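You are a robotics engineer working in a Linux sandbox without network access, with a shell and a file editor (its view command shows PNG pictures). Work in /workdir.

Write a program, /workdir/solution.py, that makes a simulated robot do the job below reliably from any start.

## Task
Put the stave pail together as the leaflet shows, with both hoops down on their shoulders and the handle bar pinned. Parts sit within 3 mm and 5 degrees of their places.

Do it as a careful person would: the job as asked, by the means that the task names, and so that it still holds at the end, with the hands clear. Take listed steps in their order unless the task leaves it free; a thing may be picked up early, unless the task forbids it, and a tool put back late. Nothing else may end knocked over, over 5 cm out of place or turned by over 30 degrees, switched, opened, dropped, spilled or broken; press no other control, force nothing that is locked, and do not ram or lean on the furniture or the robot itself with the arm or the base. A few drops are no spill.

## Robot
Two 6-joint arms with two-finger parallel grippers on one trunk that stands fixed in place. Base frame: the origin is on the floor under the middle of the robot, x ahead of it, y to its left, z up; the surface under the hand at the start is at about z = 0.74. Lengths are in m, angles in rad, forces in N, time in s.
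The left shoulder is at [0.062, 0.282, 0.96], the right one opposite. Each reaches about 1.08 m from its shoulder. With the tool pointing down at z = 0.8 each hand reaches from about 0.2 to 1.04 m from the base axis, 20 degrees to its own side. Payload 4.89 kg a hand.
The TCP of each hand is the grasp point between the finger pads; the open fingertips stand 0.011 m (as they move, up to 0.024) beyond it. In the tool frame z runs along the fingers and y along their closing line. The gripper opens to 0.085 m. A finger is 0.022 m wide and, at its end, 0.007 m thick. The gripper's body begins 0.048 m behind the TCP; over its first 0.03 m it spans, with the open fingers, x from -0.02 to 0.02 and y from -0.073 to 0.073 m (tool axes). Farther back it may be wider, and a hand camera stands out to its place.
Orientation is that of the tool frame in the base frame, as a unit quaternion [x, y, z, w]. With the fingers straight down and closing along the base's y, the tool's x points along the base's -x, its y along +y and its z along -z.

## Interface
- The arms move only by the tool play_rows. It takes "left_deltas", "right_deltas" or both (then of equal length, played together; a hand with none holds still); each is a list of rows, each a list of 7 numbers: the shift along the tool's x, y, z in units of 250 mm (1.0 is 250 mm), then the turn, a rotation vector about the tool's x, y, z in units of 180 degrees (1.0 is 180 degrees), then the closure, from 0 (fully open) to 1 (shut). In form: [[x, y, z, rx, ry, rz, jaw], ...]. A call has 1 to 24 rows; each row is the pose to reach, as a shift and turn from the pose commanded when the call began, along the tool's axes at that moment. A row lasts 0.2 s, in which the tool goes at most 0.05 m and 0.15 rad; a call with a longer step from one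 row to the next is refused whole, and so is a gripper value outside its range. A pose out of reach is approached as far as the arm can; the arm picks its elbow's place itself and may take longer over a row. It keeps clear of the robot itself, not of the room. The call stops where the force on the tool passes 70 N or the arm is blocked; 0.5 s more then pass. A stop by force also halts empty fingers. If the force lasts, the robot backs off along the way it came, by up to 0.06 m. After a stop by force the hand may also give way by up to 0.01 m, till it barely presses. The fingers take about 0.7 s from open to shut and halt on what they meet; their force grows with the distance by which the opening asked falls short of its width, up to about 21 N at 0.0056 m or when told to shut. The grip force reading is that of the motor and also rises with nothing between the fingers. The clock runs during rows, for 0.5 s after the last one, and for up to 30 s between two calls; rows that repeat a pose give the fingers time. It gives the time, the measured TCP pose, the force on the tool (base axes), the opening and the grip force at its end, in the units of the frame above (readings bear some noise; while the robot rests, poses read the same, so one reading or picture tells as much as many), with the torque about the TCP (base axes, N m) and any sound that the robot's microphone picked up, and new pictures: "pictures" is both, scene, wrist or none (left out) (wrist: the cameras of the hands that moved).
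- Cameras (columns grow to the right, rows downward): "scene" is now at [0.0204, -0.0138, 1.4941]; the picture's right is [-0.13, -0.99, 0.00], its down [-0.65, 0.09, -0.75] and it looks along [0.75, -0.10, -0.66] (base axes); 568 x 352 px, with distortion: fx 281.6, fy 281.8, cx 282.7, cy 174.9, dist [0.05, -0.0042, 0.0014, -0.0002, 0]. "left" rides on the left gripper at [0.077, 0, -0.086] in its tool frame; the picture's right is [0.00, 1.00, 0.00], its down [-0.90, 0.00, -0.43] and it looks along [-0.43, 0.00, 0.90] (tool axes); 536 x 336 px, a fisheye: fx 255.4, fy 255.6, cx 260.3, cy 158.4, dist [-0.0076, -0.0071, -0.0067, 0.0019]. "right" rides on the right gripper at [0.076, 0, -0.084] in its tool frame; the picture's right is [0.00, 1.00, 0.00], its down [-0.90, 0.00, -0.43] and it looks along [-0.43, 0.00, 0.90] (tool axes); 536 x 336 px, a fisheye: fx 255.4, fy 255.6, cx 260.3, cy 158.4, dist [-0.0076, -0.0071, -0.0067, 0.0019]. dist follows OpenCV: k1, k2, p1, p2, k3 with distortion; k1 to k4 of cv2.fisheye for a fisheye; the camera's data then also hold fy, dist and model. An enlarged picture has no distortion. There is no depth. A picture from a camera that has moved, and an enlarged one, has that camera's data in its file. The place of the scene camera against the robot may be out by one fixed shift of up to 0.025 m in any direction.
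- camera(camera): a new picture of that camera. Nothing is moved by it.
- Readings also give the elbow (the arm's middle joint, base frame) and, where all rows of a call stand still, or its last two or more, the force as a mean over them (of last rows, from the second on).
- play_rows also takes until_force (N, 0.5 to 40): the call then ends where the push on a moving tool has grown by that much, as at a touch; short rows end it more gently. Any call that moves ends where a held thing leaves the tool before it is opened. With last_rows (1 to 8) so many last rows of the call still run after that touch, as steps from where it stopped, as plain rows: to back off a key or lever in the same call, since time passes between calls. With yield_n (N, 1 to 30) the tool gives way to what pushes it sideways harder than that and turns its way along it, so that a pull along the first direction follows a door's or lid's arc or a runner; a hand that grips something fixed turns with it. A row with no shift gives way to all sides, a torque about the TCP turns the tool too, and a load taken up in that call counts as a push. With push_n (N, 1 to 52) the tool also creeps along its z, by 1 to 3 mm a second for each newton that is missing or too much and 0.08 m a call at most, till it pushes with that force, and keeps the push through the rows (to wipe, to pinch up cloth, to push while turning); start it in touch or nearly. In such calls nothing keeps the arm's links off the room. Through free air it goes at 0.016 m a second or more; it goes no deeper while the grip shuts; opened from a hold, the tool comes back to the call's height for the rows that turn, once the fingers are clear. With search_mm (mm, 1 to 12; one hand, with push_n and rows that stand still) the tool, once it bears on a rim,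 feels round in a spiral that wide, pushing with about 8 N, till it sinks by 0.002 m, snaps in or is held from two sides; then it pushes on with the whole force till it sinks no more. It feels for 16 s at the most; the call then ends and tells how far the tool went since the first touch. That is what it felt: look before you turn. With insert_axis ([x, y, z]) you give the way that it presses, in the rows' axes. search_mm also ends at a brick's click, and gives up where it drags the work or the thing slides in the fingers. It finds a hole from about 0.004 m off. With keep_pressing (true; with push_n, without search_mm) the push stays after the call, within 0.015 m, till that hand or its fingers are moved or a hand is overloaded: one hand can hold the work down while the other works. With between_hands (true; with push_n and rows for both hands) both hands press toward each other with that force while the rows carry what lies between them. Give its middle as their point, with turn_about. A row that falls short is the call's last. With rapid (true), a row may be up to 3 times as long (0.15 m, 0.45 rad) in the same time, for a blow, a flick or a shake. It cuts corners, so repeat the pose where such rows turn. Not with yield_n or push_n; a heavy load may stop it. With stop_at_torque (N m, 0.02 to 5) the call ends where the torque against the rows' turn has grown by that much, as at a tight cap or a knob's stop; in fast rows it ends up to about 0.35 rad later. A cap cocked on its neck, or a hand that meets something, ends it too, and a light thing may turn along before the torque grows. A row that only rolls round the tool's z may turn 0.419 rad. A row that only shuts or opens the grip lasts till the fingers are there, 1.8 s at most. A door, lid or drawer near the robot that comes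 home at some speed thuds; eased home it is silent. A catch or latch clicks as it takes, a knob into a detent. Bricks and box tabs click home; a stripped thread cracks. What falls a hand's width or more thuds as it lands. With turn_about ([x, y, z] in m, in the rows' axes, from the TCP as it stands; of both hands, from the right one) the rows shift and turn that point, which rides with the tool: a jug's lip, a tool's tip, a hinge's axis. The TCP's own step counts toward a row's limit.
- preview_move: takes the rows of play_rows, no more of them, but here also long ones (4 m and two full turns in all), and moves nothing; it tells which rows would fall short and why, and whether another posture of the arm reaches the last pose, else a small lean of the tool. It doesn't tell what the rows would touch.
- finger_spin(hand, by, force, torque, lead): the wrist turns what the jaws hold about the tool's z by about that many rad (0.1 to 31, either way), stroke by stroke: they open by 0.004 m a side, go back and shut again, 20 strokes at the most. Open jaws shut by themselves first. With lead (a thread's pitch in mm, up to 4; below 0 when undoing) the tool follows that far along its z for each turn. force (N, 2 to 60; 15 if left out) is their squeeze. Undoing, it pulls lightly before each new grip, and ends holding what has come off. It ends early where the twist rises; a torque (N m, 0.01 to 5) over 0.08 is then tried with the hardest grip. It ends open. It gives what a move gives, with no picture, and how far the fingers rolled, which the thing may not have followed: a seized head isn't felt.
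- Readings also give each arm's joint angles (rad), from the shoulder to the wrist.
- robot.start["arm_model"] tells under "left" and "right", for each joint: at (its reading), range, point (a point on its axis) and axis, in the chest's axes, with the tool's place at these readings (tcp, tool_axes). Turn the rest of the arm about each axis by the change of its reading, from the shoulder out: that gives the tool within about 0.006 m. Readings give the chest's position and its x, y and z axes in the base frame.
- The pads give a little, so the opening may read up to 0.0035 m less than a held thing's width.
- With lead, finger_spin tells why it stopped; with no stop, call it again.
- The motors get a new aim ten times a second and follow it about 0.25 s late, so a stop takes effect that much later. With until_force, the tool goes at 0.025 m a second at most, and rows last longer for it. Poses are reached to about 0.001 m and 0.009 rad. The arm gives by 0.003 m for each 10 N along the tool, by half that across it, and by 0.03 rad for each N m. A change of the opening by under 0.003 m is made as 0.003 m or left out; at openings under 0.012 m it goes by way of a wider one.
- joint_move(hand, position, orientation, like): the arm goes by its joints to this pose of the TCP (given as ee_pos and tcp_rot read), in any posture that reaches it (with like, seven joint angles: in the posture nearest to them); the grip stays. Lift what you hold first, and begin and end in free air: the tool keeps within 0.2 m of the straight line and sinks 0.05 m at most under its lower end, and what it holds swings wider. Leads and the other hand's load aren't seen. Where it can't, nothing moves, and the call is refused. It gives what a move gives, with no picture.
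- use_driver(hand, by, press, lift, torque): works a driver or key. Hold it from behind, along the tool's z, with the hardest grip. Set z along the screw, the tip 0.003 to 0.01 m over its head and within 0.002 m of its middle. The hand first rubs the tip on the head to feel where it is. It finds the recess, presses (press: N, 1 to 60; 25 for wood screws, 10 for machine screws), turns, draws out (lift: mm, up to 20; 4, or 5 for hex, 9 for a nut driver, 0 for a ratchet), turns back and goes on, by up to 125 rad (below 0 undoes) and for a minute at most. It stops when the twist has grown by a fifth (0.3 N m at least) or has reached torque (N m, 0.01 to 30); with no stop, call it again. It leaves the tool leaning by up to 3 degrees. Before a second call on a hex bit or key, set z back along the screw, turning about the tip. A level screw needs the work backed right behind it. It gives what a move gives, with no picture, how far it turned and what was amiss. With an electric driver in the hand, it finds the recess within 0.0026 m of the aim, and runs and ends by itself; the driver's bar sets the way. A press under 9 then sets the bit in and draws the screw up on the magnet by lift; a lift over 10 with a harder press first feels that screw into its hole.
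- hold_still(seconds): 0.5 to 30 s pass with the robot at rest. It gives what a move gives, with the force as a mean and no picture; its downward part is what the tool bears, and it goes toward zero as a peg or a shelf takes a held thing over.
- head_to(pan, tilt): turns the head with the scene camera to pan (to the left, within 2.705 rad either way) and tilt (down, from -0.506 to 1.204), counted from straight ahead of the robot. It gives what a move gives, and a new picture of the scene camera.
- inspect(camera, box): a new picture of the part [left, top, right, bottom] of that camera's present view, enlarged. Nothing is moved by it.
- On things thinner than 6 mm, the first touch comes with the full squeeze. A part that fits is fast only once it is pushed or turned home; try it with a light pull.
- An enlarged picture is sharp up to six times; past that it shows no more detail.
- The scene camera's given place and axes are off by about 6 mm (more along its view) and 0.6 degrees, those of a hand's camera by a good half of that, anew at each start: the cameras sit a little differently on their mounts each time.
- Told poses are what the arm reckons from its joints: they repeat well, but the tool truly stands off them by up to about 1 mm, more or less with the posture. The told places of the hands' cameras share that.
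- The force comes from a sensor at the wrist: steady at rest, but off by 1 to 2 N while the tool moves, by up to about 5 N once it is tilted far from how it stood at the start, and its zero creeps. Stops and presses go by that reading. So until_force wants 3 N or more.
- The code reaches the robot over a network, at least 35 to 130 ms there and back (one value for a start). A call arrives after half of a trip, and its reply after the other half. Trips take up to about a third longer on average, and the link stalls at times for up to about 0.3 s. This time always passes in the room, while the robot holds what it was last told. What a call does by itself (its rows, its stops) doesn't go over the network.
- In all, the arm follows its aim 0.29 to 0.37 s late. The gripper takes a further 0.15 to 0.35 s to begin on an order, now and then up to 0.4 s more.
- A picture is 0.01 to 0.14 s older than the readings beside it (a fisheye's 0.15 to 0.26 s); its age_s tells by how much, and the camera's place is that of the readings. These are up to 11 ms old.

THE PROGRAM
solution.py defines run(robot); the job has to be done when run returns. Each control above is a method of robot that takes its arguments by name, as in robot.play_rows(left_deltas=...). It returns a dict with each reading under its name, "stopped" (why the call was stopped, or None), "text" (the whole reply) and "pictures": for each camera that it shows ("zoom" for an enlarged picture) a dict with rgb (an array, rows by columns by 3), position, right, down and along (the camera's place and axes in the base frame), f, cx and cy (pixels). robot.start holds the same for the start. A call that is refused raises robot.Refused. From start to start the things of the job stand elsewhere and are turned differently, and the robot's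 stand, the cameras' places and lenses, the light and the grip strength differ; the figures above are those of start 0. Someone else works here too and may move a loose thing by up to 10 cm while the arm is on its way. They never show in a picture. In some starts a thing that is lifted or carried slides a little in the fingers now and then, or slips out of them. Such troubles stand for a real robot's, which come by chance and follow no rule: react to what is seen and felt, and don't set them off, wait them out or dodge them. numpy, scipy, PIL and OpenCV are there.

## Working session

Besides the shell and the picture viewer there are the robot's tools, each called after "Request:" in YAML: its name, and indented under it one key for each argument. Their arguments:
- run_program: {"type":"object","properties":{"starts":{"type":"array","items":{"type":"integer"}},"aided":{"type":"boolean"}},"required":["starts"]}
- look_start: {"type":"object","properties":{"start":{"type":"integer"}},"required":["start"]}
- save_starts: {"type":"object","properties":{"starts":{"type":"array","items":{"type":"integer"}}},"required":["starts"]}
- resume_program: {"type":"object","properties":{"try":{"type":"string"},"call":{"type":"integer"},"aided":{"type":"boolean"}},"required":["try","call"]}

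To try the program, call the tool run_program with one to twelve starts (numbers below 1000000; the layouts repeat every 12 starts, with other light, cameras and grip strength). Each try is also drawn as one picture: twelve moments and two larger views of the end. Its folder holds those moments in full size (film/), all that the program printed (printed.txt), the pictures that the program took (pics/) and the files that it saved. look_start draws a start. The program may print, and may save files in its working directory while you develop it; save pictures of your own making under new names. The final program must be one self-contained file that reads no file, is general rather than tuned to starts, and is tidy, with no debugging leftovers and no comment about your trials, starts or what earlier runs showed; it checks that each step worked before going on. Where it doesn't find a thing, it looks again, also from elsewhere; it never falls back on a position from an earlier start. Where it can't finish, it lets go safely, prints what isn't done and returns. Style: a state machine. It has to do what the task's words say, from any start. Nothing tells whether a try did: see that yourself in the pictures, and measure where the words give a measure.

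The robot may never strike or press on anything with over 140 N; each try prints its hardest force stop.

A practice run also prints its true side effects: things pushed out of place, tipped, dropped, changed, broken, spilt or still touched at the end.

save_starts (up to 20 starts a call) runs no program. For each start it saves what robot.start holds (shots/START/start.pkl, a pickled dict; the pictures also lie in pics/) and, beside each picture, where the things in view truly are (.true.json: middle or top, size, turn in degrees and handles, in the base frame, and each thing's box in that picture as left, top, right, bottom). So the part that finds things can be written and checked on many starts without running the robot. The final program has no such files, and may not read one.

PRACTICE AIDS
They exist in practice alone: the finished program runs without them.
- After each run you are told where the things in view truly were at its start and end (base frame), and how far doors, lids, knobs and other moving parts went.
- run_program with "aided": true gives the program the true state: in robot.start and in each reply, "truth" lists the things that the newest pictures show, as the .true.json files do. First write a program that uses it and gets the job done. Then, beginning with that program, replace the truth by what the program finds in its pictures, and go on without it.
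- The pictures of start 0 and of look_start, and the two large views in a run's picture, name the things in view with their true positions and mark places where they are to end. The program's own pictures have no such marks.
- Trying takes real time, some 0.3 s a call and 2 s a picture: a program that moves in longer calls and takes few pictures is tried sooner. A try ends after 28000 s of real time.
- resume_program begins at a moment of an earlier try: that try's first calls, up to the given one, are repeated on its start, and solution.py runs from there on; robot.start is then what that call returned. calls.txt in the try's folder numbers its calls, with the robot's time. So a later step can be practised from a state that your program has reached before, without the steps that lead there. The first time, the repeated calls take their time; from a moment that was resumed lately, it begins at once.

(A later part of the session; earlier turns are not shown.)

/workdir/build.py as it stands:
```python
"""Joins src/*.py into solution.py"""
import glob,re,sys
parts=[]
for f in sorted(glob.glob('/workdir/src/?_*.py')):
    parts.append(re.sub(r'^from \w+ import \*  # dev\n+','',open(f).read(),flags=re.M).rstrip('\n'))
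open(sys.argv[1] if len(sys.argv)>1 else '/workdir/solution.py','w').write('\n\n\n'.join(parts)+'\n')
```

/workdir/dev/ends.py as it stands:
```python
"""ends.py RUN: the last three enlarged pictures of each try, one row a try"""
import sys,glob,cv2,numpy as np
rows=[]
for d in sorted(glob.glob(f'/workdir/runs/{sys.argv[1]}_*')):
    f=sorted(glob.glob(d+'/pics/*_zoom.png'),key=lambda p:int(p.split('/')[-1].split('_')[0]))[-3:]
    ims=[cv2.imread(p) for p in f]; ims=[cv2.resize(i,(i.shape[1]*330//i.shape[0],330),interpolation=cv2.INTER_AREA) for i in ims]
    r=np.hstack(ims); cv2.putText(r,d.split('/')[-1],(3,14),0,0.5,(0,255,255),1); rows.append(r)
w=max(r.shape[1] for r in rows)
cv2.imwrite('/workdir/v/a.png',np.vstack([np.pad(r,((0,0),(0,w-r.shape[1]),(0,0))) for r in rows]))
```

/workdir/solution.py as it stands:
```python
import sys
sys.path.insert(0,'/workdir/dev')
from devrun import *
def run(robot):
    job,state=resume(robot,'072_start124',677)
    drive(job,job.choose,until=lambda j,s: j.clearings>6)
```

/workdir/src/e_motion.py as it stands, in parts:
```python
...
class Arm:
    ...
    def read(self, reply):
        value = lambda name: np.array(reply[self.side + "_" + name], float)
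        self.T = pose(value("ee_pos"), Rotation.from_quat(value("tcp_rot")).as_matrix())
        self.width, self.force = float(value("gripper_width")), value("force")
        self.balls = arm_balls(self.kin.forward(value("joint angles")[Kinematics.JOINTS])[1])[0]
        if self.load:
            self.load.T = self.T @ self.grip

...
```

```bash
cd /workdir && python build.py; grep -v "found\|stray\|truth\|adj.*\(bottom\|long\)\|clear_site" runs/074_start124/log.txt | cut -c1-200 | sed 's/the commanded pose now lies on the row.s line, as f//' | head -50
```

```text
[677] t=0 cpu=0 choose 
[677] t=0 cpu=6 pick right pin [ 0.653 -0.071  0.747] final=False cost=3.4 along=[-0.87  0.5  -0.  ] closing=[0. 0. 1.] z=27 open=72 park=True
   adj 682 3 views pin [ -0.7   1.    0.    0.   -0.  -12.8] s=0.83 v=116
   adj 689 3 views pin [-0.5 -0.   0.8  0.9  1.8  1.5] s=0.78 v=90
[689] t=1161 cpu=7 park 
   stop 693 stopped in row 7 (right hand): touch; a r [-0.9  0.2  0.9] [ 0.6519 -0.2769  0.7653]
   adj 698 3 views pin [ 2.1 -1.9  0.  -0.  -0.   2.1] s=0.93 v=206
[698] t=1174 cpu=8 inspect 
[701] t=1174 cpu=10 choose 
[701] t=1174 cpu=11 pick right pin [ 0.648 -0.276  0.747] final=True cost=0.9 along=[-0.91 -0.   -0.42] closing=[-0. -1. -0.] z=50 open=34 park=False
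   adj 706 3 views pin [-0.7 -0.2  0.   0.  -0.   0.6] s=0.93 v=204
   closed 709 13.6 [-1.   0.1  1.6]
   adj 713 3 views pin [ 0.1  0.1  0.3  0.3  0.4 -3.1] s=0.85 v=99
[713] t=1190 cpu=12 carry 
   stop 714 stopped in row 4 (right hand): the held thing left the tool; the commanded pose is now the r [-1.1 -0.4  0.8] [ 0.6728 -0.2532  0.86  ]
!! TROUBLE [714] carry: stopped in row 4 (right hand): the held thing left the tool; the commanded pose is now the measured one [85.2, 0.0]
[714] t=1193 cpu=13 recover 
[715] t=1196 cpu=13 survey 
[770] t=1307 cpu=52 inspect 
[773] t=1307 cpu=55 choose 
[773] t=1307 cpu=56 pick right pin [ 0.654 -0.306  0.747] final=True cost=0.9 along=[-0.91 -0.   -0.42] closing=[-0. -1. -0.] z=50 open=34 park=False
   adj 778 3 views pin [-0.5  0.7  0.   0.  -0.  -1.5] s=0.93 v=204
   closed 781 13.6 [-1.2  0.1  1.1]
   adj 784 2 views pin [ 0.1  0.   0.2  1.1 -0.7 -4. ] s=0.82 v=88
[784] t=1325 cpu=57 carry 
[789] t=1333 cpu=58 set_pin slot pin
   down True [   -0.6     0.5    -0.2     9.     -0.1 -1833.8]
[800] t=1344 cpu=59 inspect 
[807] t=1349 cpu=63 choose 
[807] t=1349 cpu=63 finish 
END 1355.3
```

```bash
cd /workdir && python build.py && awk 'length>120' solution.py | head; wc -l solution.py; diff solution.py dev/built_070.py | head -150; ls
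```

```text
3080 solution.py
1037,1040d1036
<     def inset(self, point):
<         """How far a point is from the table's nearest edge."""
<         return np.minimum(point[:2] - self.table[0], self.table[1] - point[:2]).min()
< 
1346,1347c1342
<     """Across the head from its end; and, for a pin that lies hemmed in, from the tip's end or from end to end."""
<     grasps, length = [], PIN_SHAFT + PIN_HEAD
---
>     grasps = []
1355,1359d1349
<         for tilt in np.radians([45, 60, 75, 90]):
<             tip = (11 * math.cos(tilt) - 5.2) * MM * out + (length - (3 + 11 * math.sin(tilt)) * MM) * EZ
<             grasps += both_ways(tip, EZ * math.cos(tilt) - out * math.sin(tilt), closing, 2 * PIN_HEAD_R, 0.5)
<         for aside, deep in np.array([[0, 5.2], [6, 3.3], [-6, 3.3]]) * MM:
<             grasps += both_ways(length / 2 * EZ + aside * closing - deep * out, -out, EZ, length - MM, 3.0)
1677,1678c1667
<         free = world.inset(thing.at(end).middle) > min(0.08, world.inset(thing.middle))
<         free = free and all(overlap(d * heading(a)) <= at_first + 4 for d in np.arange(0.006, length, 0.006))
---
>         free = all(overlap(d * heading(a)) <= at_first + 4 for d in np.arange(0.006, length, 0.006))
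1737a1727
>         on_table = lambda point: np.all((point[:2] > world.table[0] + 0.05) & (point[:2] < world.table[1] - 0.05))
1739c1729
<                 if world.inset(hoop.middle + shift) > 0.05 and slides_freely(space, hoop, shift))
---
>                 if on_table(hoop.middle + shift) and slides_freely(space, hoop, shift))
1963,1964c1953,1954
<     stave, up = thing.kind in STAVE_LENGTH, thing.T[2, :3]
<     if thing.kind == "pin" and abs(up[2]) < 0.15:
---
>     stave = thing.kind in STAVE_LENGTH
>     if thing.kind == "pin" and abs(thing.T[2, 2]) < 0.15:
1966c1956
<     elif (stave and up[1] > math.cos(0.015)) or (thing.kind == "bar" and abs(up[0]) < 0.025 and abs(up[2]) > 0.94):
---
>     elif stave and thing.T[2, 1] > math.cos(0.015):
2838d2827
<         """The pull begins with rows that stand still, in which the press builds up."""
2849c2838
<         pull = [shifted(arm.T, max(t, 0) * self.plan.shift) for t in np.linspace(-0.4, 1, 23)]
---
>         pull = straight([arm.T, shifted(arm.T, self.plan.shift)], 0.004)
build.py
dev
pics
runs
shots
solution.py
src
src_bak1
src_bak10
src_bak11
src_bak2
src_bak3
src_bak4
src_bak5
src_bak6
src_bak7
src_bak8
src_bak9
start0
v
```

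```bash
cd /workdir && cp solution.py dev/built_075.py && cp -r src src_bak12 && python -c "import ast;ast.parse(open('solution.py').read())" && python dev/ends.py 070; df -h /workdir | tail -1
```

```text
/dev/vda        252G   21G   61G  26% /
```

View /workdir/v/a.png

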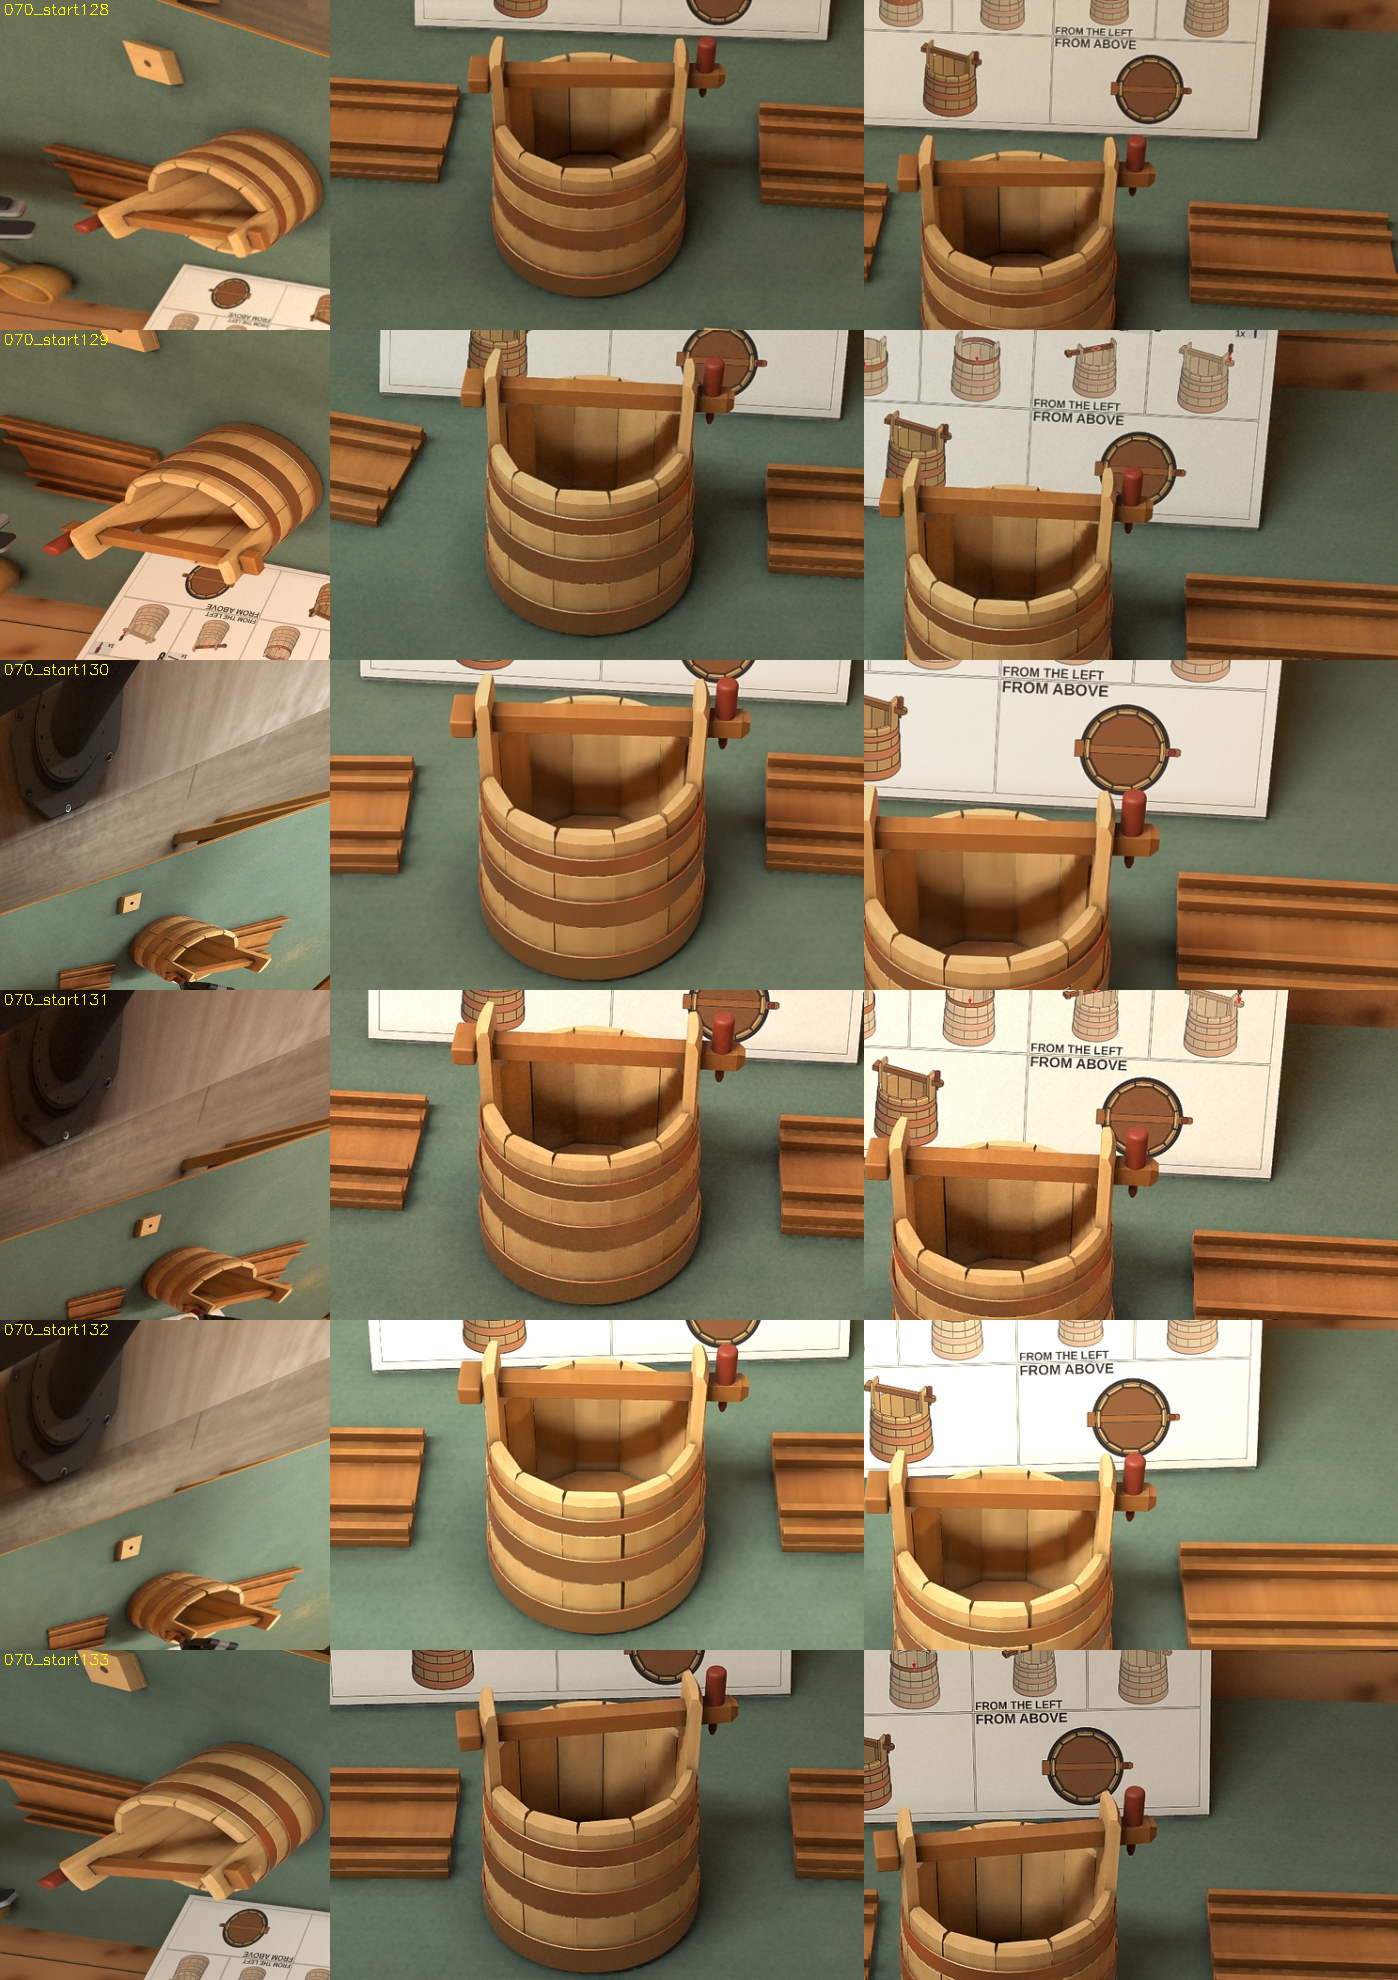

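Request:
run_program:
  starts: [134,135,136,137,138,139]
  aided: false

```text
start 134: the program ran to its end; ended at 684 s after 493 calls; force stops 0; side effects: none; picture: runs/075_start134/film.png
truly, at the start (base frame, m): pail bottom middle [0.681, 0.1, 0.754], turned 79.0 degrees; short stave middle [0.88, -0.048, 0.8], turned 72.0 degrees; short stave middle [0.668, -0.039, 0.8], turned 42.0 degrees; short stave middle [0.781, -0.312, 0.8], turned -37.0 degrees; long stave middle [0.77, -0.092, 0.838], turned -171.0 degrees; short stave middle [0.618, -0.125, 0.8], turned 30.0 degrees; short stave middle [0.591, -0.051, 0.8], turned 25.0 degrees; short stave middle [0.834, 0.007, 0.8], turned 7.0 degrees; short stave middle [0.845, 0.095, 0.8], turned -36.0 degrees; short stave middle [0.882, 0.305, 0.8], turned 38.0 degrees; long stave middle [0.891, 0.396, 0.746], turned -23.0 degrees; short stave middle [0.873, 0.458, 0.8], turned -50.0 degrees; short stave middle [0.82, 0.294, 0.809], turned -85.0 degrees; wide hoop middle [0.58, 0.383, 0.752], turned -59.0 degrees; narrow hoop middle [0.588, -0.267, 0.747], turned 167.0 degrees; handle bar middle [0.531, 0.149, 0.747], turned -89.0 degrees
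truly, at the end (base frame, m): pail bottom middle [0.681, 0.1, 0.754], turned 79.0 degrees; short stave middle [0.628, 0.148, 0.814], turned -132.0 degrees; short stave middle [0.611, 0.115, 0.814], turned -102.0 degrees; short stave middle [0.659, 0.168, 0.814], turned -162.0 degrees; long stave middle [0.696, 0.17, 0.843], turned 168.0 degrees; short stave middle [0.752, 0.085, 0.814], turned 79.0 degrees; short stave middle [0.749, 0.122, 0.814], turned 109.0 degrees; short stave middle [0.735, 0.053, 0.814], turned 49.0 degrees; short stave middle [0.634, 0.046, 0.814], turned -41.0 degrees; short stave middle [0.704, 0.032, 0.814], turned 19.0 degrees; long stave middle [0.668, 0.029, 0.843], turned -11.0 degrees; short stave middle [0.614, 0.077, 0.814], turned -72.0 degrees; short stave middle [0.729, 0.154, 0.814], turned 138.0 degrees; wide hoop middle [0.681, 0.1, 0.808], turned 4.0 degrees; narrow hoop middle [0.682, 0.1, 0.849], turned -161.0 degrees; handle bar middle [0.681, 0.094, 0.909], turned -101.0 degrees
The pail is together.

start 135: the program ran to its end; ended at 800 s after 564 calls; force stops 0; side effects: none; picture: runs/075_start135/film.png
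truly, at the start (base frame, m): pail bottom middle [0.76, 0.07, 0.754], turned -90.0 degrees; short stave middle [0.918, -0.286, 0.8], turned -170.0 degrees; short stave middle [0.94, 0.015, 0.8], turned 110.0 degrees; short stave middle [0.685, -0.059, 0.8], turned 45.0 degrees; long stave middle [0.963, -0.162, 0.746], turned -153.0 degrees; short stave middle [0.763, -0.06, 0.8], turned -18.0 degrees; short stave middle [0.718, 0.221, 0.8], turned 169.0 degrees; short stave middle [0.855, 0.201, 0.8], turned -127.0 degrees; short stave middle [0.651, 0.279, 0.8], turned 66.0 degrees; short stave middle [0.804, 0.503, 0.747], turned 178.0 degrees; long stave middle [0.795, 0.121, 0.776], turned 86.0 degrees; short stave middle [0.571, 0.025, 0.8], turned 158.0 degrees; short stave middle [0.92, 0.17, 0.8], turned -84.0 degrees; wide hoop middle [0.644, 0.425, 0.752], turned -92.0 degrees; narrow hoop middle [0.655, -0.21, 0.747], turned -99.0 degrees; handle bar middle [0.638, 0.133, 0.747], turned 87.0 degrees
truly, at the end (base frame, m): pail bottom middle [0.76, 0.07, 0.754], turned -90.0 degrees; short stave middle [0.724, 0.132, 0.814], turned -151.0 degrees; short stave middle [0.688, 0.07, 0.814], turned -90.0 degrees; short stave middle [0.796, 0.007, 0.814], turned 29.0 degrees; long stave middle [0.761, 0.142, 0.843], turned 180.0 degrees; short stave middle [0.698, 0.106, 0.814], turned -120.0 degrees; short stave middle [0.822, 0.033, 0.814], turned 59.0 degrees; short stave middle [0.823, 0.106, 0.814], turned 120.0 degrees; short stave middle [0.832, 0.069, 0.814], turned 90.0 degrees; short stave middle [0.698, 0.035, 0.814], turned -60.0 degrees; long stave middle [0.76, -0.002, 0.843], turned -1.0 degrees; short stave middle [0.797, 0.132, 0.814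], turned 150.0 degrees; short stave middle [0.724, 0.008, 0.814], turned -30.0 degrees; wide hoop middle [0.761, 0.07, 0.808], turned -140.0 degrees; narrow hoop middle [0.761, 0.07, 0.85], turned -68.0 degrees; handle bar middle [0.761, 0.064, 0.909], turned -91.0 degrees
Once more: the long stave has shifted in the hand
The pail is together.

start 136: the program ran to its end; ended at 1072 s after 698 calls; force stops 0; side effects: none; picture: runs/075_start136/film.png
truly, at the start (base frame, m): pail bottom middle [0.752, -0.015, 0.754], turned -99.0 degrees; short stave middle [0.886, 0.071, 0.8], turned 12.0 degrees; short stave middle [0.898, -0.009, 0.8], turned -165.0 degrees; short stave middle [0.923, -0.306, 0.8], turned -24.0 degrees; long stave middle [0.738, -0.265, 0.755], turned 177.0 degrees; short stave middle [0.901, -0.156, 0.8], turned 131.0 degrees; short stave middle [0.795, -0.42, 0.8], turned -52.0 degrees; short stave middle [0.66, 0.108, 0.8], turned 4.0 degrees; short stave middle [0.918, -0.105, 0.8], turned 1.0 degrees; short stave middle [0.752, 0.321, 0.8], turned -87.0 degrees; long stave middle [0.804, 0.348, 0.75], turned 15.0 degrees; short stave middle [0.82, 0.175, 0.809], turned 173.0 degrees; short stave middle [0.979, 0.252, 0.8], turned -46.0 degrees; wide hoop middle [0.613, 0.263, 0.752], turned -49.0 degrees; narrow hoop middle [0.641, -0.29, 0.747], turned -90.0 degrees; handle bar middle [0.573, -0.003, 0.747], turned -73.0 degrees
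truly, at the end (base frame, m): pail bottom middle [0.752, -0.015, 0.754], turned -99.0 degrees; short stave middle [0.696, 0.03, 0.814], turned -129.0 degrees; short stave middle [0.726, 0.052, 0.814], turned -159.0 degrees; short stave middle [0.779, -0.082, 0.814], turned 21.0 degrees; long stave middle [0.764, 0.056, 0.843], turned 171.0 degrees; short stave middle [0.809, -0.061, 0.814], turned 51.0 degrees; short stave middle [0.824, -0.027, 0.814], turned 81.0 degrees; short stave middle [0.82, 0.01, 0.814], turned 110.0 degrees; short stave middle [0.682, -0.005, 0.814], turned -98.0 degrees; short stave middle [0.686, -0.042, 0.814], turned -69.0 degrees; long stave middle [0.742, -0.087, 0.843], turned -8.0 degrees; short stave middle [0.798, 0.04, 0.814], turned 142.0 degrees; short stave middle [0.708, -0.071, 0.814], turned -39.0 degrees; wide hoop middle [0.753, -0.015, 0.808], turned -44.0 degrees; narrow hoop middle [0.752, -0.015, 0.85], turned -133.0 degrees; handle bar middle [0.752, -0.021, 0.909], turned -98.0 degrees
The pail is together.

start 137: the program ran to its end; ended at 955 s after 658 calls; force stops 0; side effects: none; picture: runs/075_start137/film.png
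truly, at the start (base frame, m): pail bottom middle [0.707, 0.025, 0.754], turned -5.0 degrees; short stave middle [0.741, -0.097, 0.8], turned 3.0 degrees; short stave middle [0.602, -0.382, 0.8], turned 178.0 degrees; short stave middle [0.837, -0.163, 0.8], turned -108.0 degrees; long stave middle [0.58, -0.095, 0.747], turned 55.0 degrees; short stave middle [0.722, -0.154, 0.809], turned 115.0 degrees; short stave middle [0.848, -0.256, 0.8], turned -167.0 degrees; short stave middle [0.563, -0.017, 0.8], turned -124.0 degrees; short stave middle [0.803, 0.201, 0.8], turned -26.0 degrees; short stave middle [0.917, 0.31, 0.8], turned -141.0 degrees; long stave middle [0.582, 0.274, 0.748], turned 153.0 degrees; short stave middle [0.805, 0.28, 0.8], turned 162.0 degrees; short stave middle [0.623, 0.444, 0.8], turned 77.0 degrees; wide hoop middle [0.477, 0.329, 0.752], turned -81.0 degrees; narrow hoop middle [0.512, -0.233, 0.747], turned -86.0 degrees; handle bar middle [0.485, 0.06, 0.747], turned -90.0 degrees
truly, at the end (base frame, m): pail bottom middle [0.707, 0.025, 0.754], turned -5.0 degrees; short stave middle [0.738, -0.04, 0.814], turned 25.0 degrees; short stave middle [0.676, 0.09, 0.814], turned -155.0 degrees; short stave middle [0.636, 0.031, 0.814], turned -95.0 degrees; long stave middle [0.701, -0.048, 0.843], turned -5.0 degrees; short stave middle [0.778, 0.02, 0.814], turned 86.0 degrees; short stave middle [0.642, -0.006, 0.814], turned -65.0 degrees; short stave middle [0.648, 0.066, 0.814], turned -124.0 degrees; short stave middle [0.766, -0.017, 0.814], turned 56.0 degrees; short stave middle [0.772, 0.056, 0.814], turned 116.0 degrees; long stave middle [0.713, 0.096, 0.843], turned 175.0 degrees; short stave middle [0.748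, 0.084, 0.814], turned 145.0 degrees; short stave middle [0.666, -0.035, 0.814], turned -35.0 degrees; wide hoop middle [0.707, 0.025, 0.808], turned -147.0 degrees; narrow hoop middle [0.707, 0.024, 0.85], turned -44.0 degrees; handle bar middle [0.706, 0.019, 0.909], turned -94.0 degrees
Once more: the short stave has shifted in the hand
Once more: the short stave has shifted in the hand
pick: the pin is not where it should be
The pail is together.

start 138: the program ran to its end; ended at 1437 s after 863 calls; force stops 0; side effects: none; picture: runs/075_start138/film.png
truly, at the start (base frame, m): pail bottom middle [0.661, 0.043, 0.754], turned 12.0 degrees; short stave middle [0.708, -0.373, 0.8], turned -156.0 degrees; short stave middle [0.885, -0.063, 0.8], turned -127.0 degrees; short stave middle [0.824, -0.367, 0.8], turned 101.0 degrees; long stave middle [0.616, -0.343, 0.753], turned 175.0 degrees; short stave middle [0.761, -0.049, 0.759], turned 11.0 degrees; short stave middle [0.701, -0.091, 0.8], turned 5.0 degrees; short stave middle [0.857, 0.052, 0.8], turned -157.0 degrees; short stave middle [0.783, 0.056, 0.756], turned 174.0 degrees; short stave middle [0.877, 0.294, 0.8], turned 86.0 degrees; long stave middle [0.797, 0.141, 0.757], turned 105.0 degrees; short stave middle [0.819, 0.441, 0.8], turned 80.0 degrees; short stave middle [0.812, 0.032, 0.747], turned -11.0 degrees; wide hoop middle [0.586, 0.341, 0.752], turned 30.0 degrees; narrow hoop middle [0.571, -0.214, 0.747], turned -176.0 degrees; handle bar middle [0.51, 0.078, 0.747], turned 100.0 degrees
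truly, at the end (base frame, m): pail bottom middle [0.661, 0.043, 0.754], turned 12.0 degrees; short stave middle [0.715, 0.091, 0.814], turned 132.0 degrees; short stave middle [0.613, 0.096, 0.814], turned -137.0 degrees; short stave middle [0.729, 0.021, 0.814], turned 72.0 degrees; long stave middle [0.647, 0.113, 0.843], turned -169.0 degrees; short stave middle [0.593, 0.065, 0.814], turned -108.0 degrees; short stave middle [0.71, -0.011, 0.814], turned 42.0 degrees; short stave middle [0.684, 0.111, 0.814], turned 162.0 degrees; short stave middle [0.608, -0.006, 0.814], turned -48.0 degrees; short stave middle [0.731, 0.058, 0.814], turned 102.0 degrees; long stave middle [0.676, -0.028, 0.843], turned 12.0 degrees; short stave middle [0.639, -0.026, 0.814], turned -18.0 degrees; short stave middle [0.591, 0.028, 0.814], turned -78.0 degrees; wide hoop middle [0.662, 0.042, 0.808], turned -51.0 degrees; narrow hoop middle [0.662, 0.043, 0.85], turned -177.0 degrees; handle bar middle [0.663, 0.037, 0.909], turned -78.0 degrees
hand_over: stopped in row 6 (left hand): the held thing left the tool; the commanded pose is now the measured one
Once more: the short stave has shifted in the hand
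Once more: the narrow hoop has shifted in the hand
Once more: the handle bar has shifted in the hand
The pail is together.

start 139: the program ran to its end; ended at 901 s after 603 calls; force stops 0; side effects: none; picture: runs/075_start139/film.png
truly, at the start (base frame, m): pail bottom middle [0.813, 0.014, 0.754], turned -41.0 degrees; short stave middle [0.812, -0.254, 0.809], turned 94.0 degrees; short stave middle [0.978, -0.249, 0.8], turned 76.0 degrees; short stave middle [1.045, -0.251, 0.8], turned -103.0 degrees; long stave middle [0.873, -0.411, 0.746], turned 113.0 degrees; short stave middle [0.649, -0.113, 0.8], turned 58.0 degrees; short stave middle [0.822, -0.371, 0.8], turned 43.0 degrees; short stave middle [0.99, 0.3, 0.8], turned 10.0 degrees; short stave middle [0.91, 0.195, 0.8], turned 50.0 degrees; short stave middle [0.794, 0.19, 0.809], turned -32.0 degrees; long stave middle [0.872, 0.268, 0.756], turned 178.0 degrees; short stave middle [0.803, 0.304, 0.809], turned 154.0 degrees; short stave middle [0.764, 0.44, 0.8], turned 2.0 degrees; wide hoop middle [0.599, 0.307, 0.752], turned 138.0 degrees; narrow hoop middle [0.65, -0.307, 0.747], turned 96.0 degrees; handle bar middle [0.569, 0.04, 0.747], turned 75.0 degrees
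truly, at the end (base frame, m): pail bottom middle [0.785, 0.015, 0.754], turned -40.0 degrees; short stave middle [0.856, 0.002, 0.814], turned 80.0 degrees; short stave middle [0.714, 0.029, 0.814], turned -100.0 degrees; short stave middle [0.718, -0.009, 0.814], turned -71.0 degrees; long stave middle [0.797, 0.086, 0.843], turned 169.0 degrees; short stave middle [0.809, -0.052, 0.814], turned 20.0 degrees; short stave middle [0.839, -0.031, 0.814], turned 50.0 degrees; short stave middle [0.739, -0.04, 0.814], turned -40.0 degrees; short stave middle [0.73, 0.061, 0.814], turned -130.0 degrees; short stave middle [0.76, 0.083, 0.814], turned -160.0 degrees; long stave middle [0.772, -0.056, 0.843], turned -11.0 degrees; short stave middle [0.832, 0.07, 0.814], turned 139.0 degrees; short stave middle [0.853, 0.04, 0.814], turned 109.0 degrees; wide hoop middle [0.784, 0.015, 0.808], turned 126.0 degrees; narrow hoop middle [0.785, 0.015, 0.849], turned 144.0 degrees; handle bar middle [0.783, 0.009, 0.909], turned -100.0 degrees
The pail is together.
```

```bash
cd /workdir && python dev/ends.py 075
```

```text
(no output)
```

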